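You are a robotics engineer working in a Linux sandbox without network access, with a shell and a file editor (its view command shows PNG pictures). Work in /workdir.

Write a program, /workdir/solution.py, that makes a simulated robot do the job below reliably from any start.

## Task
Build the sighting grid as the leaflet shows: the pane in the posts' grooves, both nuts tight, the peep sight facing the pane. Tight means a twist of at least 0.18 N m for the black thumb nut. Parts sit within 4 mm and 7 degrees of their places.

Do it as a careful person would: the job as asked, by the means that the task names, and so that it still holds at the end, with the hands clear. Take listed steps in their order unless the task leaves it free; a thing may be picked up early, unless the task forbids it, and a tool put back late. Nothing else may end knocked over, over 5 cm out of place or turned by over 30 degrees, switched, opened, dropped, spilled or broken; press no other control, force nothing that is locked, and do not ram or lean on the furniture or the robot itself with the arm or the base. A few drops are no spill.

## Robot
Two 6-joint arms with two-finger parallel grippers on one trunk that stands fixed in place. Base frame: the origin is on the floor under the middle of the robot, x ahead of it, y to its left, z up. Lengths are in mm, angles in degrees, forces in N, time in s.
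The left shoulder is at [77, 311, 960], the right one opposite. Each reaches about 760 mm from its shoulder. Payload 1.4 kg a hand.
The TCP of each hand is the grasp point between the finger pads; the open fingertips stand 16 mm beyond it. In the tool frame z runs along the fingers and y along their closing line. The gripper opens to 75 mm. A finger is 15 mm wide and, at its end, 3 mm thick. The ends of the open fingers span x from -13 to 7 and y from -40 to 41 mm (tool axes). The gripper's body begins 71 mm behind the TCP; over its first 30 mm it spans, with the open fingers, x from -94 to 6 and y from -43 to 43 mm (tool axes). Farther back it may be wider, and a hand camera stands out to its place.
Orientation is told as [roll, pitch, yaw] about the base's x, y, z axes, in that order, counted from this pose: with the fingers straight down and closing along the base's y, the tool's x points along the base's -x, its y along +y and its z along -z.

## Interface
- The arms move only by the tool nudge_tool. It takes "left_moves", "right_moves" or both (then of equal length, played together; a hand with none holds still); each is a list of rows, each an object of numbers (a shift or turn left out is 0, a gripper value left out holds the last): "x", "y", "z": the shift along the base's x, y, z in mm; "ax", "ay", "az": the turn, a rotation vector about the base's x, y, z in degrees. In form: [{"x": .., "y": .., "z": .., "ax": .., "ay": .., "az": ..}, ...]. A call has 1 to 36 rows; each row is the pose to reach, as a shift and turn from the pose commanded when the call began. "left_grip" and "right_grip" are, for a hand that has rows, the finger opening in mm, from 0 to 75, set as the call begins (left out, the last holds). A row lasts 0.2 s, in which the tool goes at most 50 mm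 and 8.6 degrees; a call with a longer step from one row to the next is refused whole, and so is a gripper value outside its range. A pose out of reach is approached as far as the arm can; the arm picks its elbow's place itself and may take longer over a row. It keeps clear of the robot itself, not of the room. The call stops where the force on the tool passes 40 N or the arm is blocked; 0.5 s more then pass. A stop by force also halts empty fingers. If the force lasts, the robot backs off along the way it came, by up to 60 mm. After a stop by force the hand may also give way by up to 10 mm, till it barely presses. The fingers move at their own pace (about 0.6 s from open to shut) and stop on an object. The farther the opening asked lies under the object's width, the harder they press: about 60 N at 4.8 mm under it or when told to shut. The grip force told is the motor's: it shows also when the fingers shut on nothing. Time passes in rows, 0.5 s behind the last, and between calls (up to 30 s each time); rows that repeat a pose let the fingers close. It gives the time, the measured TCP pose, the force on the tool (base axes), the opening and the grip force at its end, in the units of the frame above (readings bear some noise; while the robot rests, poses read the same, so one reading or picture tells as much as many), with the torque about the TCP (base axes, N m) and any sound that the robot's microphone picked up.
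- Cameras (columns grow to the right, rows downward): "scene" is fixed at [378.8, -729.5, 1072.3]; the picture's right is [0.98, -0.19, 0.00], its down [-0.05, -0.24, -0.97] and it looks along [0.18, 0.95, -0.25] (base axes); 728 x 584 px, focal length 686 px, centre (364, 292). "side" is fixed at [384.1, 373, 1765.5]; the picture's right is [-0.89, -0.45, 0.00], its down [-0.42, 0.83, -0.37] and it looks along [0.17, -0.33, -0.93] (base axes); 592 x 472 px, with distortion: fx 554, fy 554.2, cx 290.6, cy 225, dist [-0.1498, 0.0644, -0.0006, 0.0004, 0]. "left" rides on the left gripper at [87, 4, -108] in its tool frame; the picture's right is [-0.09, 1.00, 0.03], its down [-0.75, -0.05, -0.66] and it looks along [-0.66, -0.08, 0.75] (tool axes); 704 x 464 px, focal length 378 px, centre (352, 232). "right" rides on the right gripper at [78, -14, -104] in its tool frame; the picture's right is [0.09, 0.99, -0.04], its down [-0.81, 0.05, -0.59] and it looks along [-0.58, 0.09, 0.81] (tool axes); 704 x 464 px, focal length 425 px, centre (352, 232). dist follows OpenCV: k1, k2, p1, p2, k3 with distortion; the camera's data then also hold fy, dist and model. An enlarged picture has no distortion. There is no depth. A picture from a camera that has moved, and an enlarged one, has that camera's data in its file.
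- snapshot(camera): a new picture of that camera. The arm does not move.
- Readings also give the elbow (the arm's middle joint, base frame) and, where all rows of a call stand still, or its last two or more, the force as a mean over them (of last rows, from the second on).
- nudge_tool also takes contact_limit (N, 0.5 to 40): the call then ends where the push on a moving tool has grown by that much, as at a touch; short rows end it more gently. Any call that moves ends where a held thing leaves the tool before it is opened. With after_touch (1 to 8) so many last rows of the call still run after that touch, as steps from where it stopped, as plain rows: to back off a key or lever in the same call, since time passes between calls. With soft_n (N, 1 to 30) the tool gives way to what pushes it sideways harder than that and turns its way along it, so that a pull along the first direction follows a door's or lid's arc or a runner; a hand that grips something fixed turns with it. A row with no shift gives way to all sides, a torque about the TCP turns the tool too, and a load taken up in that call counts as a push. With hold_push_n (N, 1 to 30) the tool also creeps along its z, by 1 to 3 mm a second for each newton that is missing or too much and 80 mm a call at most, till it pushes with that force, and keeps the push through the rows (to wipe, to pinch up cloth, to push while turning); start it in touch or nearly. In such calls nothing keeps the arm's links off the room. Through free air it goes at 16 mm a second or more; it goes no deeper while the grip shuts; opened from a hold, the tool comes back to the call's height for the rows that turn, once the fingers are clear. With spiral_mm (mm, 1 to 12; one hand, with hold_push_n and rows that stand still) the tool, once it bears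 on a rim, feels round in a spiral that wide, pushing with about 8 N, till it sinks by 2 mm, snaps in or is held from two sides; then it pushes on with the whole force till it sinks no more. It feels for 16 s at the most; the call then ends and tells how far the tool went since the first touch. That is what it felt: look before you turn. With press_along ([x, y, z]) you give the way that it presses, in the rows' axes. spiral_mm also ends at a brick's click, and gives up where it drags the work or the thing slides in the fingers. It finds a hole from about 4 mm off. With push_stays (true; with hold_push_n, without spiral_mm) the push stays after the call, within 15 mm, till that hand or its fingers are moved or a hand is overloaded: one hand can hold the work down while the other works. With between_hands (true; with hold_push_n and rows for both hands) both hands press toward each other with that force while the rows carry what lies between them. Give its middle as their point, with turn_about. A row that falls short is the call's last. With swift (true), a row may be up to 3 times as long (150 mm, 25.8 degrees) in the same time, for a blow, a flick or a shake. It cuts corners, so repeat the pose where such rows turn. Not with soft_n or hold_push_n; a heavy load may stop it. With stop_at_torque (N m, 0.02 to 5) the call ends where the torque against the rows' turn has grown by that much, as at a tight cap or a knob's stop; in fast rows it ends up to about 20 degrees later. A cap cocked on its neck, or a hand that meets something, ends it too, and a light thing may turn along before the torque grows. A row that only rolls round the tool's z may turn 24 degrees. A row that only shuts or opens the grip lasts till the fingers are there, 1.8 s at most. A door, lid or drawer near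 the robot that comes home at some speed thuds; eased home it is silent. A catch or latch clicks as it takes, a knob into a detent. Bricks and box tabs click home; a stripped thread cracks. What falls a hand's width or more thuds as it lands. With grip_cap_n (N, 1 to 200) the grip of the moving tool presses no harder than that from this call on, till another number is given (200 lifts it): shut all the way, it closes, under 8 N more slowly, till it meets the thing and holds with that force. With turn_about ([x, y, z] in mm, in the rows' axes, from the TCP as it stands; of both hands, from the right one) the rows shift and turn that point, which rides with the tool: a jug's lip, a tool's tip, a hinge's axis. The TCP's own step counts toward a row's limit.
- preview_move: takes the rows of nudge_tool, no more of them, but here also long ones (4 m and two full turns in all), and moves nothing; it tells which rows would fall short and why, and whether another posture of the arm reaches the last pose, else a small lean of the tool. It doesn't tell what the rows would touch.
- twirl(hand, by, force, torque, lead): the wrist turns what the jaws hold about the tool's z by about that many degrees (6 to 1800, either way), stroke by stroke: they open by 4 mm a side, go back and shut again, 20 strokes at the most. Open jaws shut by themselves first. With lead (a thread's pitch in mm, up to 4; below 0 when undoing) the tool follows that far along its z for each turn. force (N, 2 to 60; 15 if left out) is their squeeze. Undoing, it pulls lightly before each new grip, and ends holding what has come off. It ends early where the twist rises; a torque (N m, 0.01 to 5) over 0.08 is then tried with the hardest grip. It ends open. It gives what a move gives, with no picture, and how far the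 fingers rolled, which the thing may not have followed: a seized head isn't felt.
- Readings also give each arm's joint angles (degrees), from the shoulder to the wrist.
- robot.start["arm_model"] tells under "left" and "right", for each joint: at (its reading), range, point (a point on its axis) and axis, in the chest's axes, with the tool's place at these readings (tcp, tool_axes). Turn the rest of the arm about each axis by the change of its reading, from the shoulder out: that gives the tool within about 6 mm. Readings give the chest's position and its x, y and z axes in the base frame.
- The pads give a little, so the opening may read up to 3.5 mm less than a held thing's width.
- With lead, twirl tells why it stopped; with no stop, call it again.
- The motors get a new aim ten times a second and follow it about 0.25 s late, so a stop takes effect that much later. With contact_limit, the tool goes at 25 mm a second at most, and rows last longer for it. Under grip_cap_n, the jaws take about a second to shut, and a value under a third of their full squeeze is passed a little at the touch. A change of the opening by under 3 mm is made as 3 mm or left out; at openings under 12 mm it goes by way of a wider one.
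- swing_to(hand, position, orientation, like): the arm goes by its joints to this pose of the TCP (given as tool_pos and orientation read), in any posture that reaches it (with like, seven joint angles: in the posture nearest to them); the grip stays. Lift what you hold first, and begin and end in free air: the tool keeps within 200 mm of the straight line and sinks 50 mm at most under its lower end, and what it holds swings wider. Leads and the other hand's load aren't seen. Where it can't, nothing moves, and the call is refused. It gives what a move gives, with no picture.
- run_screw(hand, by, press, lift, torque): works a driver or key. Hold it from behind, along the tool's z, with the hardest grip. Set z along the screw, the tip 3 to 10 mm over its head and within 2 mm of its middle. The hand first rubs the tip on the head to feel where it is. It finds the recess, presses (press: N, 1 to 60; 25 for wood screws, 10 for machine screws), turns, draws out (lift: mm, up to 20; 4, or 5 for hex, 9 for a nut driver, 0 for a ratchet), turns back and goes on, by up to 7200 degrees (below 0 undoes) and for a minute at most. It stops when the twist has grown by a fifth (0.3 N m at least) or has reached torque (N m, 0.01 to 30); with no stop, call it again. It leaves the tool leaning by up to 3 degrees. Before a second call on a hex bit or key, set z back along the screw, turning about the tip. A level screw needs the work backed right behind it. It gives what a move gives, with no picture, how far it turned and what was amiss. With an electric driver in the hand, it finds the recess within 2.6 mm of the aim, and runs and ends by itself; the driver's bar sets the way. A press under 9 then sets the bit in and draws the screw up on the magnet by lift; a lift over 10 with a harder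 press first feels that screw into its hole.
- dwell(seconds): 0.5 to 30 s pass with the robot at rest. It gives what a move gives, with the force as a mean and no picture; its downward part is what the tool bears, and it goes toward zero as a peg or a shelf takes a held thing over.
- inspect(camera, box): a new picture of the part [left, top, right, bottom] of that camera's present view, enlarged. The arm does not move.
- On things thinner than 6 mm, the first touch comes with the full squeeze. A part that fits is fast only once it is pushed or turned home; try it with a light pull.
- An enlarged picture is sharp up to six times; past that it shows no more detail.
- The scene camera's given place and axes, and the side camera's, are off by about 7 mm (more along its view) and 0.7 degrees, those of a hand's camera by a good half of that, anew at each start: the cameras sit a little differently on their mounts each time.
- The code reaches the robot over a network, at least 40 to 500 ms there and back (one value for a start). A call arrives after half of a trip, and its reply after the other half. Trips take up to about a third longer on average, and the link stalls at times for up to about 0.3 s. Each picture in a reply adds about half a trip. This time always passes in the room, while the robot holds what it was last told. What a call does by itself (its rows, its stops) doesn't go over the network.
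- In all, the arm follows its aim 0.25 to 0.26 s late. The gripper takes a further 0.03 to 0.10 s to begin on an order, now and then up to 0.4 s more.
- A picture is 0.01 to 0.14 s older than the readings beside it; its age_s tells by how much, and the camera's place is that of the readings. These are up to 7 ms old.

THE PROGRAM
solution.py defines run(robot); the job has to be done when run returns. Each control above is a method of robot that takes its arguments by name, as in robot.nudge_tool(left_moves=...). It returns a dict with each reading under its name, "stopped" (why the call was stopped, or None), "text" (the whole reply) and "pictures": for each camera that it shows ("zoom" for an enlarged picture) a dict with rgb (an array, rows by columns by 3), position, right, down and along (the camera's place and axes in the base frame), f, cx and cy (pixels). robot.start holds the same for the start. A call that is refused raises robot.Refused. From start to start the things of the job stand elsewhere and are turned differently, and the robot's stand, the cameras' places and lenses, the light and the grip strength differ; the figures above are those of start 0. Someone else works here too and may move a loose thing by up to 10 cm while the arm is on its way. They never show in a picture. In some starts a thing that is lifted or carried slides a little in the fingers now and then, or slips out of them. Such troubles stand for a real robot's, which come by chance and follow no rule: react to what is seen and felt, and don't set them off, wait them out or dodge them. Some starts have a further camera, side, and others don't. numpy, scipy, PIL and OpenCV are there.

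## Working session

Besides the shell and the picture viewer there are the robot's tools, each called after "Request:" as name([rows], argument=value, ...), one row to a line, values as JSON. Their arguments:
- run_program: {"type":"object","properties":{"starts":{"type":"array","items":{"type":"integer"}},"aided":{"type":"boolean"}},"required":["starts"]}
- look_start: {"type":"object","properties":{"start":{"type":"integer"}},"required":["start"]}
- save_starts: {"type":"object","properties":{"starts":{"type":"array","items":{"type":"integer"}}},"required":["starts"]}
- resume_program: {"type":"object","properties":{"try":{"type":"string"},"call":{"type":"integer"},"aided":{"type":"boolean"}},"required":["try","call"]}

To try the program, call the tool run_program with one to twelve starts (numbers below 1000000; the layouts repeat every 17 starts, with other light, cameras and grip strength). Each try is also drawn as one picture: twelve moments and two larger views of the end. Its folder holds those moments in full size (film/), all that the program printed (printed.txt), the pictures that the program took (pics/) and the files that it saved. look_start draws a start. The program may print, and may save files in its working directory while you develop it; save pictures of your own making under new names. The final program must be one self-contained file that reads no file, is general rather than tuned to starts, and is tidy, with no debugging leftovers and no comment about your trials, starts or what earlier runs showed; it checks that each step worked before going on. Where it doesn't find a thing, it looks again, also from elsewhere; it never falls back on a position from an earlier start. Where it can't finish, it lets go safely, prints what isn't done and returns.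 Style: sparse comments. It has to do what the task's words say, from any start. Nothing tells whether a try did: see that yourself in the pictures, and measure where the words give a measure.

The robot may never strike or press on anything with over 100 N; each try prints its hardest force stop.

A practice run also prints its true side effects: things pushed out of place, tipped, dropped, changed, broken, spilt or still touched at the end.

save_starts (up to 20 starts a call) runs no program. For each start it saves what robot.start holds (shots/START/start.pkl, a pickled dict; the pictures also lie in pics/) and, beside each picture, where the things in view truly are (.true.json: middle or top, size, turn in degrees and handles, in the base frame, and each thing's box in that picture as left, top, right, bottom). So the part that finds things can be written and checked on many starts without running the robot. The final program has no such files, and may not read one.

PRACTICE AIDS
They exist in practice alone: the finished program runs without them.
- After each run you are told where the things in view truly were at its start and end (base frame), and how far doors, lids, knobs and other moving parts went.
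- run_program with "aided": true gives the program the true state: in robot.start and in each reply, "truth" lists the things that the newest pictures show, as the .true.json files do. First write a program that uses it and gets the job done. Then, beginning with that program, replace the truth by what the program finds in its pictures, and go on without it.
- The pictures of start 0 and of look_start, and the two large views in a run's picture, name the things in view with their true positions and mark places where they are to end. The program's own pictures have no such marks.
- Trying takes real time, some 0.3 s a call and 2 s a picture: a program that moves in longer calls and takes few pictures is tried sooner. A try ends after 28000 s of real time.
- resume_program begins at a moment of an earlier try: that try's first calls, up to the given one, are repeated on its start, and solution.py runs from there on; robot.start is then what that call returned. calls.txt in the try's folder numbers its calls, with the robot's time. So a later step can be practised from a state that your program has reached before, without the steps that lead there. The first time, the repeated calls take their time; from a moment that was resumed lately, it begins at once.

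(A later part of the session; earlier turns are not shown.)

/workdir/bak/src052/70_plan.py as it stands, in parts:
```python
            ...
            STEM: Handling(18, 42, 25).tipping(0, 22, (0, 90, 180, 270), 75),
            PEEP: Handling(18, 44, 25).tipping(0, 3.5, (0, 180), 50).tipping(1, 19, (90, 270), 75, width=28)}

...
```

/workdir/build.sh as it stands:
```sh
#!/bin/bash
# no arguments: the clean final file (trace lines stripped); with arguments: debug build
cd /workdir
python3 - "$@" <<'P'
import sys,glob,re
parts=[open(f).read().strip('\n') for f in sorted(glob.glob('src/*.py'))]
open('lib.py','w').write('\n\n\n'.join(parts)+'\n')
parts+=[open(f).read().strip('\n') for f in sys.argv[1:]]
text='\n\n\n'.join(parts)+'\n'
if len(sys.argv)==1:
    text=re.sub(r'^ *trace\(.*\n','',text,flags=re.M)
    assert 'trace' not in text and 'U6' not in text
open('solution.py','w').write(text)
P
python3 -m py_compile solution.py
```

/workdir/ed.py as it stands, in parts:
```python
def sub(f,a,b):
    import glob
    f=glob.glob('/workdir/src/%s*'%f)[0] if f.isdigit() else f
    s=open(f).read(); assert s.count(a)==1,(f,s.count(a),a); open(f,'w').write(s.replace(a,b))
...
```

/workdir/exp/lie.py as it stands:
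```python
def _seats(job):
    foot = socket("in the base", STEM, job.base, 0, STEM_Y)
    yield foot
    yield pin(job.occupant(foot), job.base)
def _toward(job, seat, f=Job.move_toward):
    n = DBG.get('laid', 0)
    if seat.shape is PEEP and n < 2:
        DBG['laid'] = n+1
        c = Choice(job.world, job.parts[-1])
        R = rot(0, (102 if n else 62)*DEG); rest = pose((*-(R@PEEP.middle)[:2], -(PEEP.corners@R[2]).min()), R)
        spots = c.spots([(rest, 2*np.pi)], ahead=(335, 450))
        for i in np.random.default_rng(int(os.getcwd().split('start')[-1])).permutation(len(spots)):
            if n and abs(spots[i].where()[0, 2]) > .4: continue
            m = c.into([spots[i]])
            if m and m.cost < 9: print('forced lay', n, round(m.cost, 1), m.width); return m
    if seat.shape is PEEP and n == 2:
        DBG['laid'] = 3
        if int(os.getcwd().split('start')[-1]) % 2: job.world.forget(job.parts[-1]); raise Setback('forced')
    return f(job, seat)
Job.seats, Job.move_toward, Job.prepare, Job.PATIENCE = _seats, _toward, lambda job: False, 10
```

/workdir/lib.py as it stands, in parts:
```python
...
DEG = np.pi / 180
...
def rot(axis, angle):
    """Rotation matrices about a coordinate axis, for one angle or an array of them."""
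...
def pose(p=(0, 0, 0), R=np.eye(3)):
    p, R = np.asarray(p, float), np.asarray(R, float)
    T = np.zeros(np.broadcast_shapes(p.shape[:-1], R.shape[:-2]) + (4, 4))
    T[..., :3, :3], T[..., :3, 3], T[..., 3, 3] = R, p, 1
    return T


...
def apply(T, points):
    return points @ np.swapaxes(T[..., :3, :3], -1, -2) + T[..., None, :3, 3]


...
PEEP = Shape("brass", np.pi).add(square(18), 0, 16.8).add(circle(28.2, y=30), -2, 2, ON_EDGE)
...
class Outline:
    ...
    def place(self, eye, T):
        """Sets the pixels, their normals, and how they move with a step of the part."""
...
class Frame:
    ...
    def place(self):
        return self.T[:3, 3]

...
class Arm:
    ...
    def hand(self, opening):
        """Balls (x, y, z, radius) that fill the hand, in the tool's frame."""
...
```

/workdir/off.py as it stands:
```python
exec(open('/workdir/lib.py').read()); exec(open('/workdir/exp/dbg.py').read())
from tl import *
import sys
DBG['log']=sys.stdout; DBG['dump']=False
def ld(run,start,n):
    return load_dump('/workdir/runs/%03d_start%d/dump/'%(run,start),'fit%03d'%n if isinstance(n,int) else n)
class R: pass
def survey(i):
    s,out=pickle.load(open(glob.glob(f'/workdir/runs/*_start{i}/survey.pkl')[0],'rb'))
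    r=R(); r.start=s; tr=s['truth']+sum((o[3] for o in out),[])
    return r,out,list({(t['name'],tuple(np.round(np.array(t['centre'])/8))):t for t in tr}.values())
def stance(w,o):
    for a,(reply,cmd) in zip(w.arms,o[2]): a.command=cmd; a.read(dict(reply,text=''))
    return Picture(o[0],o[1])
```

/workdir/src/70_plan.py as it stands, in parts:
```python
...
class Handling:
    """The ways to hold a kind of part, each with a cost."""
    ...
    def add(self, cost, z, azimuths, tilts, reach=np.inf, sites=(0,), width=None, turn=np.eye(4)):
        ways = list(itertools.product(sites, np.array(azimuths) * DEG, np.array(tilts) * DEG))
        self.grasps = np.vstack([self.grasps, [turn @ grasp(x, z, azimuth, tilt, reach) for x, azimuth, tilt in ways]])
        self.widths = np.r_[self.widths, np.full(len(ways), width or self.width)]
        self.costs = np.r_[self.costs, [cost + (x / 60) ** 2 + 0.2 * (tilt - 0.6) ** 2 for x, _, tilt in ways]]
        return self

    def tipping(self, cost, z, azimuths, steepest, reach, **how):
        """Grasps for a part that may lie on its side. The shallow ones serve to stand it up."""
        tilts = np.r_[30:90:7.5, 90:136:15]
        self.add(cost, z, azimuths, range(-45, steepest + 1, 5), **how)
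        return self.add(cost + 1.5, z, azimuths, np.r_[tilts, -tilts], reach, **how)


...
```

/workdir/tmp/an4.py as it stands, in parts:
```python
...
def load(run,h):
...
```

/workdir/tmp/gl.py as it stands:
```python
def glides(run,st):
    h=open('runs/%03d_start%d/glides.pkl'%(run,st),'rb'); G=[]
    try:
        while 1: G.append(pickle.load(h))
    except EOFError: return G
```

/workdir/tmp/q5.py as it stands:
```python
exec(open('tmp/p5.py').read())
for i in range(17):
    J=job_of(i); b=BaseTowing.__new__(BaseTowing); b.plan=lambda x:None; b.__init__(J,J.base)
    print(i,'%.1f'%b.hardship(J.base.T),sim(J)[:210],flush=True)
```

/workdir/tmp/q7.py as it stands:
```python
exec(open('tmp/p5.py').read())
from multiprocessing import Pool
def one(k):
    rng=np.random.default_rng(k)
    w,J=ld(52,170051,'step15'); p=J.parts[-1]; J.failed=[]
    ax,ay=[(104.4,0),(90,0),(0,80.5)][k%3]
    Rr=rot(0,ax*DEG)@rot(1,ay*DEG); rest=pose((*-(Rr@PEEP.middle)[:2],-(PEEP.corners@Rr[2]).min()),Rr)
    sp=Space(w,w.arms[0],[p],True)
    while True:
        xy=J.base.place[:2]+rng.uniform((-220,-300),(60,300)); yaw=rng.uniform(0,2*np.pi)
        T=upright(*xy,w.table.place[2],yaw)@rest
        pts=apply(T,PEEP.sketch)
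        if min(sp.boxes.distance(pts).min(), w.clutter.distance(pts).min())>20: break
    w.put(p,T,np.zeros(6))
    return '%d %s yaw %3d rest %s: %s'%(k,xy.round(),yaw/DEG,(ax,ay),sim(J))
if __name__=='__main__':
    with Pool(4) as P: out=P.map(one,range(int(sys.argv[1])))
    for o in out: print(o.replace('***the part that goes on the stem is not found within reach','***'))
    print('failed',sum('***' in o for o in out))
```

```bash
cd /workdir && ls runs/055_start11/ | grep -E "fit(535|762|763|764)"; python3 - <<'E'
import cv2,glob,numpy as np
fs=sorted(glob.glob('runs/055_start11/fit535*'))+sorted(glob.glob('runs/055_start11/fit762*'))+sorted(glob.glob('runs/055_start11/fit763*'))[:2]
ims=[cv2.resize(cv2.imread(f),(700,480)) for f in fs[:4]]
cv2.imwrite('tmp/a.png',np.vstack([np.hstack(ims[:2]),np.hstack(ims[2:4])]))
E
cat > tmp/q9.py <<'E'
from off import *
for n in (535,762):
    w,pics,th=ld(55,11,n); p=th[0]; a=[a for a in w.arms if a.side==pics[0].camera][0]
    h=a.hand(a.opening); P=apply(a.T,h[:,:3]); z=P[:,2]-h[:,3]-w.table.place[2]; k=np.argsort(z)[:4]
    print(n,'lowest',h[k].round(0),z[k].round(1),'peep lowest',(apply(p.T,PEEP.corners)[:,2].min()-w.table.place[2]).round(1),'q',(a.q/DEG).round(0),(a.chain.low/DEG).round(),(a.chain.high/DEG).round(), a.reply[a.side+'_ft_force'])
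E
python3 tmp/q9.py
```

```text
fit535_right_0.jpg
fit762_left_0.jpg
fit763_left_0.jpg
fit763_side_2.jpg
fit764_right_0.jpg
535 lowest [[ -4.  23.  14.   2.]
 [ -8.  24.   9.   2.]
 [  1.  23.  14.   2.]
 [-13.  24.   2.   2.]] [ 5.9  7.3  8.5 10. ] peep lowest -0.3 q [ 17.  47. 109.  25.  35. -77.] [-148.  -88.    2.  -88.  -88. -118.] [173. 118. 175.  88.  88. 118.] [-1.9, -1.0, 2.0]
762 lowest [[ -4. -24.  14.   2.]
 [ -4.  24.  14.   2.]
 [ -8. -24.   9.   2.]
 [ -8.  24.   9.   2.]] [6.2 6.5 8.2 8.5] peep lowest 1.2 q [ -18.   34.  134.    3.   29. -110.] [-173.  -88.    2.  -88.  -88. -118.] [148. 118. 175.  88.  88. 118.] [-3.1, 1.0, 3.0]
```

View /workdir/tmp/a.png

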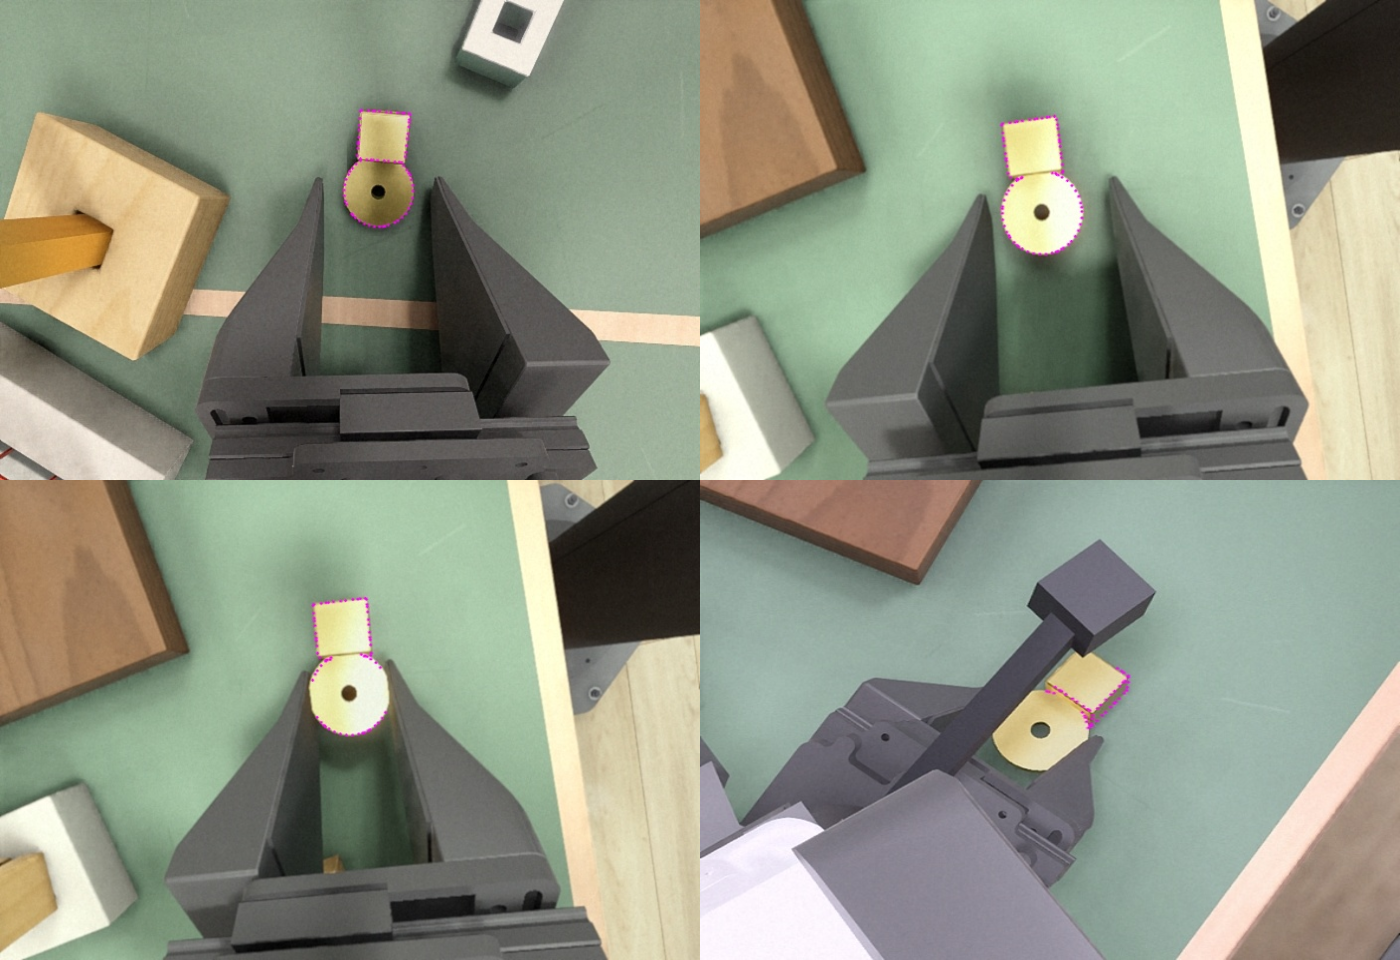

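```bash
cd /workdir && head -c 600 runs/055_start11/calls.txt; echo; awk '{ if ($0 ~ /4[23][0-9]\.[0-9]/) print }' runs/055_start11/calls.txt | cut -c1-200 | tail -22; python3 - <<'E'
import pickle,numpy as np
np.set_printoptions(precision=2,suppress=True,linewidth=200)
f=open('/workdir/runs/055_start11/glides.pkl','rb')
try:
    while True:
        s,q0,path,q,speed,drag,wt=pickle.load(f)
        for ref in ([17,47,109,25,35,-77],[-18,34,134,3,29,-110]):
            if np.abs(np.degrees(q)-ref).max()<2.5: print(s,speed,np.degrees(path[-1]-q0),np.degrees(path[-1]-q))
except EOFError: pass
E
```

```text
1 3.2 s nudge_tool
2 7.2 s nudge_tool
3 7.7 s snapshot
4 8.3 s snapshot
5 13.2 s nudge_tool
6 13.7 s snapshot
7 17.6 s nudge_tool
8 18.1 s snapshot
9 21.9 s nudge_tool
10 22.3 s snapshot
11 26.9 s nudge_tool
12 27.4 s snapshot
13 31.4 s nudge_tool
14 31.9 s snapshot
15 35.4 s nudge_tool
16 35.9 s snapshot
17 40.7 s nudge_tool
18 41.3 s snapshot
19 45.2 s nudge_tool
20 45.8 s snapshot
21 49.7 s nudge_tool
22 50.2 s snapshot
23 54.8 s nudge_tool
24 55.3 s snapshot
25 59.4 s nudge_tool
26 59.9 s snapshot
27 63.3 s nudge_tool
28 63.7 s snapshot
29 99.5 s nudge_tool
30 101.2 s nudge_tool
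31 105.8 s
right 12.0 [-1.38  3.12  0.05 -4.18  0.26 -1.67] [-0.37  0.49  0.04 -0.86  0.14 -0.16]
right 12 [-0.44  0.67  0.   -1.11  0.1  -0.18] [-0.32  0.67 -0.05 -1.02  0.04 -0.07]
right 12 [-0.33  0.63  0.   -1.07  0.   -0.11] [-0.52  0.61  0.   -1.09 -0.04 -0.05]
right 12 [-0.46  0.66  0.   -1.1   0.    0.  ] [-0.45  0.63  0.02 -1.13 -0.   -0.1 ]
right 12 [-0.45  0.65  0.   -1.11  0.   -0.07] [-0.27  0.63 -0.   -0.99 -0.    0.01]
right 12 [-0.27  0.63  0.   -1.    0.    0.  ] [-0.45  0.63  0.05 -1.07 -0.01 -0.06]
left 12.0 [-1.48  4.58 -0.85 -4.52 -0.13 -1.39] [-0.19  0.82 -0.36 -0.86 -0.24 -0.36]
left 12 [-0.28  0.89  0.   -1.75 -0.38 -0.73] [-0.41  0.88 -0.04 -1.69 -0.4  -0.47]
left 12 [-0.42  0.87  0.   -1.76 -0.41 -0.5 ] [-0.1   0.79  0.02 -1.42 -0.4  -0.13]
left 12 [-0.33  0.78  0.   -1.42 -0.36 -0.14] [-0.1   0.8   0.01 -1.41 -0.4  -0.12]
left 12 [ 0.    0.89  0.   -1.46 -0.21  0.  ] [-0.23  0.9   0.   -1.47 -0.24 -0.02]
left 12 [-0.33  0.82  0.   -1.4  -0.44 -0.12] [-0.24  0.8   0.01 -1.39 -0.45 -0.14]
```

```bash
cd /workdir && cp bak/src052/70_plan.py src/70_plan.py && python3 - <<'E'
from ed import *
sub('70','''            PEEP: Handling(18, 44, 25).tipping(0, 3.5, (0, 180), 50).tipping(1, 19, (90, 270), 75, width=28)}''',
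'''            # A peep sight that lies flat is stood up by the disc's rim, or else moved by its block.
            PEEP: (Handling(18, 44, 25).tipping(0, 3.5, (0, 180), 50)
                   .add(1, 19, (90, 270), range(-45, 76, 5), width=28)
                   .add(2, 13.5, (90, 270), np.r_[45:90:7.5], 4, width=28)
                   .add(1.5, 3.5, (90, 270), range(0, 61, 15), turn=pose((0, 9, 5), rot(0, np.pi / 2)))
                   .add(1.5, 3.5, (90, 270), range(0, 61, 15), turn=pose((0, -9, 5), rot(0, -np.pi / 2))))}''')
E
sed -i 's/if int(os.getcwd().split(.start.)\[-1\]) % 2: job.world.forget.*/pass/' exp/lie.py; ./build.sh exp/dbg.py exp/lie.py; OMP_NUM_THREADS=1 python3 tmp/q7.py 24 | grep -E "104|failed"; rm -rf runs/055_*/dump
```

```text
0 [265. 210.] yaw 328 rest (104.4, 0): peep> 6.7l15 peep 2.2l55
3 [ 284. -136.] yaw 288 rest (104.4, 0): peep> 7.0l15 peep 2.2l55
6 [365. 314.] yaw 227 rest (104.4, 0): peep 3.8l68
9 [501. 273.] yaw   9 rest (104.4, 0): peep> 6.8l15 peep 2.2l55
12 [330. 290.] yaw  68 rest (104.4, 0): peep 3.4l68
15 [454. 211.] yaw 123 rest (104.4, 0): peep> 6.8l15 peep 2.2l55
18 [372. 152.] yaw 101 rest (104.4, 0): peep 5.8l75L
21 [285. 100.] yaw 353 rest (104.4, 0): peep 3.2l68
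failed 0
```

Request:
run_program(starts=[11,2,7,6], aided=true)

```text
start 11: the program ran to its end; ended at 477 s after 211 calls; force stops 0; side effects: none; picture: runs/056_start11/film.png
truly, at the start (base frame, mm): grid frame base middle [493.0, -19.0, 754.0], turned -77.0 degrees; grooved post middle [474.0, 144.0, 826.0], turned -86.0 degrees; grooved post middle [533.0, 161.0, 826.0], turned 106.0 degrees; grid pane middle [606.0, -209.0, 801.0], turned -22.0 degrees; top rail middle [337.0, 241.0, 751.0], turned 105.0 degrees; sight stem middle [523.0, 263.0, 770.0], turned -81.0 degrees; peep sight middle [435.0, -187.0, 765.0], turned 134.0 degrees; black thumb nut middle [654.0, 1.0, 751.0], turned -119.0 degrees; black thumb nut middle [494.0, -241.0, 751.0], turned 45.0 degrees; brass column middle [557.0, -300.0, 820.0], turned -110.0 degrees; column holder middle [557.0, -300.0, 757.0], turned -110.0 degrees; thick thumb middle [440.0, 331.0, 771.0], turned -45.0 degrees; wooden palm middle [489.0, 399.0, 791.0], turned -88.0 degrees; prism arm middle [397.0, -429.0, 758.0], turned -106.0 degrees; long finger joint middle [416.0, 643.0, 779.0], turned -79.0 degrees; pane holder middle [607.0, -207.0, 755.0], turned -112.0 degrees
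truly, at the end (base frame, mm): grid frame base middle [493.0, -19.0, 754.0], turned -78.0 degrees; grooved post middle [474.0, 144.0, 826.0], turned -86.0 degrees; grooved post middle [533.0, 161.0, 826.0], turned 106.0 degrees; grid pane middle [606.0, -209.0, 801.0], turned -22.0 degrees; top rail middle [337.0, 241.0, 751.0], turned 105.0 degrees; sight stem middle [442.0, -30.0, 776.0], turned -167.0 degrees; peep sight middle [442.0, -30.0, 813.0], turned -77.0 degrees; black thumb nut middle [654.0, 1.0, 751.0], turned -119.0 degrees; black thumb nut middle [494.0, -241.0, 751.0], turned 45.0 degrees; prism arm middle [397.0, -429.0, 758.0], turned -106.0 degrees; thick thumb middle [440.0, 331.0, 771.0], turned -45.0 degrees; wooden palm middle [489.0, 399.0, 791.0], turned -88.0 degrees; brass column middle [557.0, -300.0, 820.0], turned -110.0 degrees; lucida board middle [539.0, -540.0, 771.0], turned -78.0 degrees; wrist stand middle [527.0, 556.0, 774.0], turned -139.0 degrees; peg board middle [437.0, 677.0, 753.0], turned -79.0 degrees
forced lay 0 1.4 28.0
Setback: the right arm was stopped in row 7 (right hand): the held thing left the tool; the commanded pose is now the measured one.
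The sighting grid is built and both nuts are tight. rss 331

start 2: the program ran to its end; ended at 661 s after 317 calls; force stops 0; side effects: none; picture: runs/056_start2/film.png
truly, at the start (base frame, mm): grid frame base middle [411.0, 34.0, 753.0], turned -90.0 degrees; grooved post middle [462.0, -119.0, 825.0], turned -168.0 degrees; grooved post middle [405.0, -144.0, 825.0], turned -66.0 degrees; grid pane middle [473.0, 188.0, 800.0], turned 169.0 degrees; top rail middle [239.0, 134.0, 750.0], turned -82.0 degrees; sight stem middle [457.0, 285.0, 769.0], turned 122.0 degrees; peep sight middle [227.0, 264.0, 764.0], turned -80.0 degrees; black thumb nut middle [242.0, -100.0, 750.0], turned 42.0 degrees; black thumb nut middle [229.0, -42.0, 750.0], turned -146.0 degrees; pane holder middle [473.0, 186.0, 754.0], turned 79.0 degrees; post holder middle [405.0, -144.0, 753.0], turned 114.0 degrees; thick thumb middle [375.0, 384.0, 770.0], turned -134.0 degrees; wooden palm middle [420.0, 417.0, 790.0], turned -69.0 degrees; brass column middle [423.0, -297.0, 819.0], turned -39.0 degrees; column holder middle [423.0, -297.0, 756.0], turned -39.0 degrees; prism arm middle [261.0, -343.0, 757.0], turned -78.0 degrees
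truly, at the end (base frame, mm): grid frame base middle [411.0, 34.0, 753.0], turned -90.0 degrees; grooved post middle [462.0, -119.0, 825.0], turned -168.0 degrees; grooved post middle [405.0, -144.0, 825.0], turned -66.0 degrees; grid pane middle [473.0, 188.0, 800.0], turned 169.0 degrees; top rail middle [239.0, 134.0, 750.0], turned -82.0 degrees; sight stem middle [359.0, 34.0, 775.0], turned 0.0 degrees; peep sight middle [359.0, 34.0, 812.0], turned 90.0 degrees; black thumb nut middle [242.0, -100.0, 750.0], turned 42.0 degrees; black thumb nut middle [229.0, -42.0, 750.0], turned -146.0 degrees; thick thumb middle [375.0, 384.0, 770.0], turned -134.0 degrees; wooden palm middle [420.0, 417.0, 790.0], turned -69.0 degrees; prism arm middle [261.0, -343.0, 757.0], turned -78.0 degrees; lucida board middle [341.0, -533.0, 770.0], turned -68.0 degrees; brass column middle [423.0, -297.0, 819.0], turned -38.0 degrees; wrist stand middle [386.0, 599.0, 773.0], turned -97.0 degrees; column holder middle [423.0, -297.0, 756.0], turned -39.0 degrees
forced lay 0 1.7 28.0
Setback: the peep sight isn't seen on the table.
forced lay 1 2.6 18.0
Setback: the right arm was stopped in row 7 (right hand): the held thing left the tool; the commanded pose is now the measured one.
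The sighting grid is built and both nuts are tight. rss 344

start 7: the program ran to its end; ended at 614 s after 339 calls; force stops 0; side effects: none; picture: runs/056_start7/film.png
truly, at the start (base frame, mm): grid frame base middle [396.0, 36.0, 751.0], turned -88.0 degrees; grooved post middle [296.0, 198.0, 823.0], turned 118.0 degrees; grooved post middle [351.0, 227.0, 823.0], turned 128.0 degrees; grid pane middle [369.0, -145.0, 798.0], turned 18.0 degrees; top rail middle [227.0, -53.0, 748.0], turned -92.0 degrees; sight stem middle [502.0, -51.0, 767.0], turned -175.0 degrees; peep sight middle [237.0, 108.0, 762.0], turned -130.0 degrees; black thumb nut middle [281.0, -18.0, 748.0], turned -54.0 degrees; black thumb nut middle [509.0, -119.0, 748.0], turned 70.0 degrees; prism arm middle [240.0, -384.0, 755.0], turned -23.0 degrees; brass column middle [429.0, -377.0, 817.0], turned -101.0 degrees; column holder middle [429.0, -377.0, 754.0], turned -101.0 degrees; lucida board middle [412.0, -565.0, 768.0], turned -85.0 degrees; post holder middle [351.0, 227.0, 751.0], turned -62.0 degrees; thick thumb middle [332.0, 343.0, 768.0], turned -38.0 degrees; wooden palm middle [464.0, 356.0, 788.0], turned -59.0 degrees
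truly, at the end (base frame, mm): grid frame base middle [396.0, 36.0, 751.0], turned -88.0 degrees; grooved post middle [296.0, 198.0, 823.0], turned 118.0 degrees; grooved post middle [351.0, 227.0, 823.0], turned 128.0 degrees; grid pane middle [369.0, -145.0, 798.0], turned 18.0 degrees; top rail middle [227.0, -53.0, 748.0], turned -92.0 degrees; sight stem middle [344.0, 35.0, 773.0], turned -178.0 degrees; peep sight middle [344.0, 35.0, 810.0], turned 91.0 degrees; black thumb nut middle [281.0, -18.0, 748.0], turned -54.0 degrees; black thumb nut middle [509.0, -119.0, 748.0], turned 70.0 degrees; brass column middle [429.0, -377.0, 817.0], turned -101.0 degrees; prism arm middle [240.0, -384.0, 755.0], turned -23.0 degrees; thick thumb middle [332.0, 343.0, 768.0], turned -38.0 degrees; wrist stand middle [357.0, 575.0, 771.0], turned -117.0 degrees; column holder middle [429.0, -377.0, 754.0], turned -101.0 degrees; lucida board middle [412.0, -565.0, 768.0], turned -85.0 degrees; wooden palm middle [464.0, 356.0, 788.0], turned -59.0 degrees
forced lay 0 1.9 28.0
Setback: the peep sight isn't seen on the table.
forced lay 1 2.7 18.0
Setback: the peep sight isn't seen on the table.
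The sighting grid is built and both nuts are tight. rss 343

start 6: the program ran to its end; ended at 510 s after 249 calls; force stops 0; side effects: none; picture: runs/056_start6/film.png
truly, at the start (base frame, mm): grid frame base middle [551.0, 4.0, 753.0], turned -106.0 degrees; grooved post middle [429.0, -218.0, 824.0], turned 168.0 degrees; grooved post middle [485.0, -243.0, 824.0], turned 66.0 degrees; grid pane middle [535.0, 181.0, 800.0], turned -5.0 degrees; top rail middle [424.0, -57.0, 749.0], turned -101.0 degrees; sight stem middle [327.0, 117.0, 768.0], turned 70.0 degrees; peep sight middle [508.0, 260.0, 763.0], turned -132.0 degrees; black thumb nut middle [316.0, -94.0, 750.0], turned 119.0 degrees; black thumb nut middle [314.0, -235.0, 750.0], turned 85.0 degrees; post holder middle [485.0, -243.0, 752.0], turned -114.0 degrees; prism arm middle [348.0, -376.0, 756.0], turned -76.0 degrees; pane holder middle [535.0, 183.0, 754.0], turned -95.0 degrees; thick thumb middle [449.0, 408.0, 770.0], turned -36.0 degrees; brass column middle [547.0, -405.0, 819.0], turned -108.0 degrees; column holder middle [547.0, -405.0, 756.0], turned -108.0 degrees; wooden palm middle [583.0, 389.0, 789.0], turned -80.0 degrees
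truly, at the end (base frame, mm): grid frame base middle [551.0, 4.0, 753.0], turned -106.0 degrees; grooved post middle [429.0, -218.0, 824.0], turned 168.0 degrees; grooved post middle [485.0, -243.0, 824.0], turned 66.0 degrees; grid pane middle [535.0, 181.0, 800.0], turned -5.0 degrees; top rail middle [424.0, -57.0, 749.0], turned -101.0 degrees; sight stem middle [501.0, 18.0, 774.0], turned 73.0 degrees; peep sight middle [502.0, 18.0, 811.0], turned -108.0 degrees; black thumb nut middle [316.0, -94.0, 750.0], turned 119.0 degrees; black thumb nut middle [314.0, -235.0, 750.0], turned 85.0 degrees; prism arm middle [348.0, -376.0, 756.0], turned -76.0 degrees; thick thumb middle [449.0, 408.0, 770.0], turned -36.0 degrees; brass column middle [547.0, -405.0, 819.0], turned -108.0 degrees; lucida board middle [461.0, -578.0, 770.0], turned -51.0 degrees; column holder middle [547.0, -405.0, 756.0], turned -108.0 degrees; post holder middle [485.0, -243.0, 752.0], turned -114.0 degrees; wooden palm middle [583.0, 389.0, 789.0], turned -80.0 degrees
forced lay 0 1.3 28.0
Setback: the peep sight isn't seen on the table.
forced lay 1 2.4 18.0
The sighting grid is built and both nuts are tight. rss 331
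```

```bash
cd /workdir && rm -rf runs/056_*/dump && time OMP_NUM_THREADS=1 python3 tmp/q5.py | cut -c1-60 | awk '{print $1}' | tr '\n' ' '; OMP_NUM_THREADS=1 python3 tmp/q5.py | grep -c '\*\*\*'; ./build.sh && cp solution.py bak/solution057.py && cp -r src bak/src057 && wc solution.py && head -30 solution.py && grep -n "#" solution.py && grep -n "open(\|pickle\|print(" solution.py; python3 -m pyflakes solution.py 2>/dev/null | head
```

```text
0 1 2 3 4 5 6 7 8 9 10 11 12 13 14 15 16 0
  2523  14722 124596 solution.py
"""Builds the sighting grid: posts, pane, top rail, thumb nuts, sight stem and peep sight.

Lengths are in mm and angles in radians. Poses are 4 x 4 matrices in the base frame.
"""
import collections
import contextlib
import functools
import itertools

import cv2
import numpy as np
from scipy import ndimage
from scipy.linalg import block_diag
from scipy.spatial import ConvexHull
from scipy.spatial.distance import cdist
from scipy.spatial.transform import Rotation

DEG = np.pi / 180
UP = np.array([0.0, 0.0, 1.0])
FINGERS_DOWN = np.diag([-1.0, 1.0, -1.0])


def rot(axis, angle):
    """Rotation matrices about a coordinate axis, for one angle or an array of them."""
    angle = np.asarray(angle, float)
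    i, j = (axis + 1) % 3, (axis + 2) % 3
    R = np.zeros(angle.shape + (3, 3))
    R[..., axis, axis] = 1
    R[..., i, i] = R[..., j, j] = np.cos(angle)
    R[..., j, i] = np.sin(angle)
872:                # A stop sets the idle arm's command to its measured pose, too.
1279:        # One belief that suits all pictures at once serves the search, but strains what is learnt of the arms.
1374:        # Wide things that show no top are the leaflets, which lean back.
1420:        # The robot keeps off its trunk by its own readings, which differ from the true angles.
1514:            # A peep sight that lies flat is stood up by the disc's rim, or else moved by its block.
1726:# What may have become of a load: mm sunk, mm slid about, degrees of unseen play in the arm, and how unlikely that is.
2494:                print(f"Setback: {setback}.")
2523:    print(job.report())
real	3m10.299s
user	3m9.478s
sys	0m0.631s
```

```bash
cd /workdir && cat src/85_screw.py src/87_tow.py
```

```text
class Screwing:
    """Runs a thumb nut down its stud in strokes of a tilted hand, and tightens it."""

    STEP = 5 * DEG
    TWIST = 0.22
    SEATED = POST_TOP + RAIL_HEIGHT - STUD_TOP
    RAISED = np.array([0, -5, 0, 0, 0, 0]) * DEG

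    def __init__(self, worker, nut):
        self.worker, self.world, self.nut, self.post = worker, worker.world, nut, nut.seat.hosts[0]
        ways = [self.stroke(arm, tilt * DEG) for arm in self.world.arms for tilt in range(0, 61, 5)]
        _, self.arm, self.grasps = max(ways, key=lambda way: way[0])
        if len(self.grasps) < 6:
            raise Setback(f"no hand has room to turn the {nut.name}")

    def stroke(self, arm, tilt):
        """The best unbroken clockwise run of grasps with this tilt, and its merit."""
        grasps = np.array([grasp(0, 4.5, -azimuth, tilt) for azimuth in np.arange(0, 3.5 * np.pi, self.STEP)])
        q, cost = strain(arm, shifted(self.nut.T, np.outer((2, -self.gap), UP))[:, None] @ grasps)
        space, cost = Space(self.world, arm, [self.nut, self.post], True), cost.max(0)
        cost[space.clearance(q[1], 48) < 1.5] = np.inf
        best = 0.0, arm, []
        for limit in (1.8, 2.4, 3.5, 6):
            runs, count = ndimage.label(cost < limit)
            for run in (grasps[runs == k + 1][1:-1] for k in range(count)):
                best = max(best, (len(run) * np.cos(tilt / 1.5) / (2 + limit), arm, run), key=lambda way: way[0])
        return best

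    def path(self, rise):
        return self.arm.inverse(upright(*self.nut.place + rise * UP, yaw_of(self.nut.T)) @ self.grasps)[0]

    @property
    def gap(self):
        return self.nut.seat.heights(self.nut)[0] - self.SEATED

    def look(self):
        self.nut.loosen(spread((0.1, 0.1, 0.6), (0.2, 0.2, 0)))
        self.worker.unsettle(self.post)
        pictures = [self.world.snapshot(self.arm.side)]
        self.world.fit(pictures, self.nut, self.post, *(thing for thing in self.world.things if thing.shape in (RAIL, BASE)))
        if self.world.agreement(pictures, self.nut) < 0.2:
            self.worker.expect(self.worker.pictures_of(self.arm, self.nut.middle, 80), self.nut)

    def turn(self):
        """Makes one stroke, and tells whether the twist rose."""
        try:
            self.arm.glide(self.path(-0.5)[1:], turn=7.5, wait=5, settle=0, stop_at_torque=0.15, **self.arm.gripping(0, 20))
        except Stopped as stop:
            return "torque" in str(stop)
        return False

    def go_back(self, first):
        path = self.path(1)
        here = norm(path - self.arm.q).argmin()
        way = path[np.linspace(here, first, abs(here - first) + 1).round().astype(int)]
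        self.arm.glide(way, 40, 13, wait=3, settle=1, swift=True, **self.arm.gripping(48))
        self.look()

    def nudge(self, first, press):
        """Turns on slowly by a few steps, and tells the twist that the motors then give."""
        self.arm.glide(self.path(0)[first + 1:first + 4], turn=1.5, wait=3, settle=5, press=-press * UP, relax=False)
        twist = self.arm.twist(self.nut.place)
        trace(" nudge", press, round(twist, 2), self.arm.reply[self.arm.side + "_ft_torque"], self.arm.reply[self.arm.side + "_gripper_force"])
        self.arm.relax()
        self.go_back(first)
        return twist

    def tighten(self):
        """Turns with a firm grip, bearing down to hold the base, until the twist is well over that of the empty hand."""
        first, twists = len(self.grasps) // 3, []
        self.go_back(first)
        friction = self.nudge(first, 0)
        for _ in range(4):
            self.arm.jaws(0, 52)
            if not 22 < self.arm.opening < 28:
                raise Setback(f"the fingers missed the {self.nut.name}")
            twists.append(self.nudge(first, 9) - friction)
            if len(twists) > 1 and np.mean(twists[-2:]) > self.TWIST:
                return True
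        return False

    def run(self):
        worker, arm, tries = self.worker, self.arm, 3
        trace("===== screw", arm.side, "tilt", int(np.arccos(-self.grasps[0][2, 2]) / DEG + .5), "arc", len(self.grasps) * 5, "clock", arm.reply["clock"])
        worker.park(arm.other)
        worker.travel(arm, self.path(0)[0] + self.RAISED, 48)
        self.world.locate(arm)
        arm.glide(self.path(0)[0] + np.outer((0.8, 0), self.RAISED), 10)
        for _ in range(int(10 * 2 * np.pi / (self.STEP * (len(self.grasps) - 1)))):
            resisted = self.turn()
            trace(" stroke", resisted, round(self.gap, 1), arm.opening, arm.reply[arm.side + "_ft_torque"])
            if self.gap < (4 if resisted else -0.5):
                if self.tighten():
                    arm.glide([arm.q + self.RAISED], 12)
                    worker.unsettle(self.post.parent, by=4)
                    self.world.fit(worker.pictures_of(arm, self.post.middle, 350), *self.world.resting)
                    return
                if not (tries := tries - resisted):
                    break
            self.go_back(0)
        raise Setback(f"the {self.nut.name} doesn't get tight")
class Towing:
    """Draws a nut or the rail over the table, under the shut fingertips, to where it can be taken."""

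    DISTANCES = (25, 52, 80)
    PRESS, FRICTION = 4.5, 0.43
    ANGLES = DEG * np.array(list(itertools.product(range(0, 360, 15), (-15, 15, 30, 42),
                                                   (0, 25, -25, 40, -40, 50, -50, 58, -58))))

    def __init__(self, worker, thing):
        self.worker, self.world, self.thing = worker, worker.world, thing
        self.arm = self.means = self.poses = None
        if not thing.seat and (now := self.hardship(thing.T)) > 4.5:
            self.plan(now - 1)

    @property
    def loose(self):
        return [part for part in self.world.things if part.shape in HANDLING and not part.seat and part is not self.thing]

    def plan(self, best):
        """Looks for a pull that costs less than best."""
        for distance, hole, way in itertools.product(self.DISTANCES, self.thing.shape.holes, np.c_[circle(2), np.zeros(24)]):
            poses, cost = self.course(hole, way, distance), distance / 200
            if cost < best and self.has_room(poses) and (cost := cost + self.hardship(poses[-1])) < best:
                cleared = self.in_the_way(poses)
                for effort, arm, means in self.pulls(hole, way * distance, cleared):
                    if (total := cost + effort + 0.7 * len(cleared)) < best:
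                        best, self.arm, self.means, self.poses = total, arm, means, poses

    def contact(self, hole, way):
        """Where the fingertips press: on top, and so far back that the part doesn't tip."""
        thing = self.thing
        if tilt_of(thing.T) < 0.2:
            return at(thing.T, hole) - 8 * way
        return np.r_[thing.middle[:2], apply(thing.T, thing.shape.corners)[:, 2].max()]

    def hardship(self, T):
        """How awkward it is to take the part at T."""
        shape, how = self.thing.shape, HANDLING[self.thing.shape]
        spaces = [Space(self.world, arm, [self.thing], True) for arm in self.world.arms]
        return min(8, *(rate(space, shape, T, how.grasps[how.costs < 0.5] @ lean, 16).min() + 2 * (k > 0)
                        for space in spaces for k, lean in enumerate(Choice.LEANS)))

    def course(self, hole, way, distance):
        """The thing's poses on its way. It turns in behind the hole, as a trailer does."""
        T, gone = self.thing.T, np.linspace(0, distance, 6)[1:]
        angle = wrap(np.arctan2(way[1], way[0]) - np.arctan2(hole[1], hole[0]) - yaw_of(T))
        turns = angle - 2 * np.arctan(np.tan(angle / 2) * np.exp(-gone * norm(hole[:2]) / 148 ** 2))
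        return pose(at(T, hole) + np.outer(gone, way), rot(2, turns) @ T[:3, :3]) @ pose(-hole)

    def has_room(self, poses):
        """Whether the thing stays on the table and clear of all that can't be taken out of its way."""
        world, shape = self.world, self.thing.shape
        space = Space(world, world.arms[0], [self.thing, *self.loose], True)
        track = apply(poses, shape.sketch) * (1, 1, 0) + (space.floor + 15) * UP
        return space.gap(track).min() > 5 and world.clutter.room_at(apply(poses[-1], np.array(shape.holes))).min() > 16

    def swept(self, poses):
        low, high = self.thing.shape.boxes[0]
        return [(T, low - 10, high + 10) for T in poses]

    def in_the_way(self, poses):
        return [part for part in self.loose if Boxes(self.swept(poses)).distance(apply(part.T, part.shape.sketch)).min() < 11]

    def pulls(self, hole, shift, cleared):
        """For each arm that can pull, the effort and the tool's pose in the thing's frame."""
        azimuth, tilt, lean = self.ANGLES.T
        R = rot(2, azimuth) @ rot(0, lean) @ rot(1, -tilt) @ FINGERS_DOWN
        corner = np.c_[np.where(tilt > 0, 7, -4.6), -2 * np.sign(lean), np.full(len(R), 16)]
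        tool = pose(self.contact(hole, unit(shift)), R) @ pose(-corner)
        stages = np.stack([backed_off(shifted(tool, 9 * UP), 50), tool, shifted(tool, shift),
                           backed_off(shifted(tool, shift + 15 * UP), 50)], 1)
        for arm in self.world.arms:
            (q, cost), space = strain(arm, stages), Space(self.world, arm, [self.thing, *cleared], True)
            cost = cost.max(1) + 0.6 * np.abs(lean) + 0.5 * (tilt - 0.6) ** 2
            good = np.flatnonzero(cost < 4)
            if len(good):
                gap = space.clearance(q[good].reshape(-1, 6), 0).reshape(len(good), -1).min(1)
                cost = cost[good] + np.where(gap > 4, 4 * np.exp(-np.abs(gap) / 5), np.inf)
                yield cost.min(), arm, inv(self.thing.T) @ tool[good[cost.argmin()]]

    def run(self):
        worker, arm, thing, hook = self.worker, self.arm, self.thing, self.means
        tips = at(hook, (0, 0, 16))
        shift = at(self.poses[-1], tips) - at(thing.T, tips)
        weight = 6.5e-6 * np.ptp(thing.shape.corners, axis=0).prod()
        trace("===== tow", thing.name, arm.side, tips, shift, thing.place, int(yaw_of(thing.T) / DEG), self.poses[-1][:3, 3], int(yaw_of(self.poses[-1]) / DEG))
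        worker.park(arm.other)
        worker.approach(arm, thing, inv(thing.T) @ shifted(thing.T @ hook, 9 * UP), 0)
        start = thing.T @ hook
        arm.slide(start, 4, press=-3 * UP, relax=False)
        press = self.FRICTION * (self.PRESS + weight) * unit(shift) - self.PRESS * UP
        arm.glide(arm.line(start, shifted(start, shift))[0][1:], 6, press=press)
        end = np.r_[at(arm.T, (0, 0, 16))[:2], at(thing.T, tips)[2]]
        arm.slide(shifted(arm.T, 15 * UP), 6)
        arm.slide(backed_off(arm.T, 50))
        arm.jaws(75)
        self.check(pose(end, rot(2, DEG * np.array([0, -8, 8, -16, 16])) @ self.poses[-1][:3, :3]) @ pose(-tips))

    def check(self, poses):
        """Finds the thing near one of the poses that it may have ended in."""
        thing = self.thing
        pictures = self.worker.pictures_of(self.arm, poses[0, :3, 3], 100 + 3 * thing.shape.radius)
        if not self.world.choose(pictures, thing, poses, spread((6, 6, 0), (0, 0, 4)), 0.35, 0.5):
            raise Setback(f"the {thing.name} isn't seen where it was drawn to")
        trace("TOWED", thing.place, int(yaw_of(thing.T) / DEG))


class Raking(Towing):
    """Sweeps a nut along with the side of the loose rail, which reaches in where no hand has room."""

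    DISTANCES = (60, 80, 105)
    RUN_UP = 10

    def in_the_way(self, poses):
        return [part for part in super().in_the_way(poses) if part.shape is not RAIL]

    def rails(self):
        return [Choice(self.world, part) for part in self.world.things if part.shape is RAIL and not (part.seat and part.seat.depth)]

    def pulls(self, hole, shift, cleared):
        """For each way to sweep with an end of the rail, the effort, the arm, and the move with the rail's track."""
        world, way, gone = self.world, unit(shift), np.linspace(0, 1, 7)
        behind = np.r_[self.thing.middle[:2], world.table.place[2] + 3] - (26 + self.RUN_UP) * way
        for choice, end, swing, turn in itertools.product(self.rails, (-62, -46, 46, 62), (0, 12, 22), (0, np.pi)):
            yaws = np.arctan2(way[1], way[0]) + np.pi / 2 + np.sign(end) * swing * DEG * (2 * gone - 1)
            track = pose(behind + np.outer(gone, shift + self.RUN_UP * way), rot(2, yaws)) @ upright(end, 0, 0, turn)
            space = Space(world, world.arms[0], [self.thing, choice.thing, *cleared], True)
            if space.gap(apply(track, RAIL.sketch) + 10 * UP).min() > 10:
                start = spot(RAIL, world.table, track[0]), track[0]
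                if move := choice.best([start], [np.max([choice.costs(T, 25) for T in track[::3]], 0)]):
                    yield move.cost + swing / 50, move.arm, (move, track)

    def run(self):
        worker, arm, (move, track) = self.worker, self.arm, self.means
        trace("===== rake", arm.side, self.thing.place, self.poses[-1, :3, 3], (yaw_of(track[[0, -1]]) / DEG).round(), move.grip[:3, 3], round(move.cost, 1))
        worker.park(arm.other)
        worker.pick(move)
        worker.travel(arm, arm.inverse(move.above(22) @ inv(arm.load.local))[0])
        worker.see_load(arm, [self.world.locate(arm)])
        tools = track @ inv(arm.load.local)
        arm.slide(tools[0], 6)
        arm.glide(arm.inverse(tools[1:])[0], 5)
        arm.glide(arm.inverse(shifted(tools[-2:-4:-1], np.outer((0, 25), UP)))[0], 8)
        self.check(shifted(self.poses[-1], np.outer((0, -12, 12), track[-1, :3, 0])))


class BaseTowing(Towing):
    """Draws the base, by fingertips in one of its sockets, to where the later steps are within reach."""

    DISTANCES = (30, 50, 80, 110, 140, 170)
    PRESS, FRICTION = 7.5, 0.52

    def __init__(self, worker, base):
        self.choices = {part.shape: Choice(worker.world, part) for part in worker.world.things
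                        if part.shape in (PANE, RAIL, STEM) and not (part.rests_on(base) and part.seat.depth)}
        super().__init__(worker, base)

    def contact(self, hole, way):
        return at(self.thing.T, hole) - 5 * UP

    def hardship(self, T):
        """How awkward the nuts, the pane, the rail and the stem are with the base at T."""
        posts = apply(T, np.array([(-POST_X, POST_Y, 0), (POST_X, POST_Y, 0)]))
        reaches = cdist(posts[:, :2], [arm.chain.root[:2] for arm in self.world.arms]).min(1)
        efforts = [[self.effort(arm, shape, taking, T) for arm, taking in zip(self.world.arms, choice.taking)]
                   for shape, choice in self.choices.items()]
        return np.exp((reaches - 590) / 25).sum() + sum(np.clip(min(each), 0, 8) for each in efforts)

    def effort(self, arm, shape, taking, T):
        """The pane must keep its first grasp. The other parts can change hands, and count only where they are hard."""
        how = HANDLING[shape]
        if shape is PANE:
            tool = T @ upright(0, POST_Y, [[[BASE_TOP + 10]], [[BASE_TOP + 120]]], [[0], [np.pi]]) @ how.grasps
            return (taking + strain(arm, tool)[1].mean(0)).min()
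        place, planned = ((0, POST_Y, POST_TOP), []) if shape is RAIL else ((0, STEM_Y, 0), [(T, *FRAME)])
        space = Space(self.world, arm, self.world.things, True, planned)
        leaving = rate(space, shape, T @ pose(place + (BASE_TOP - TENON) * UP), how.grasps[how.costs < 1], 39)
        return leaving.min() + min(taking.min(), 4) - 2.5
```

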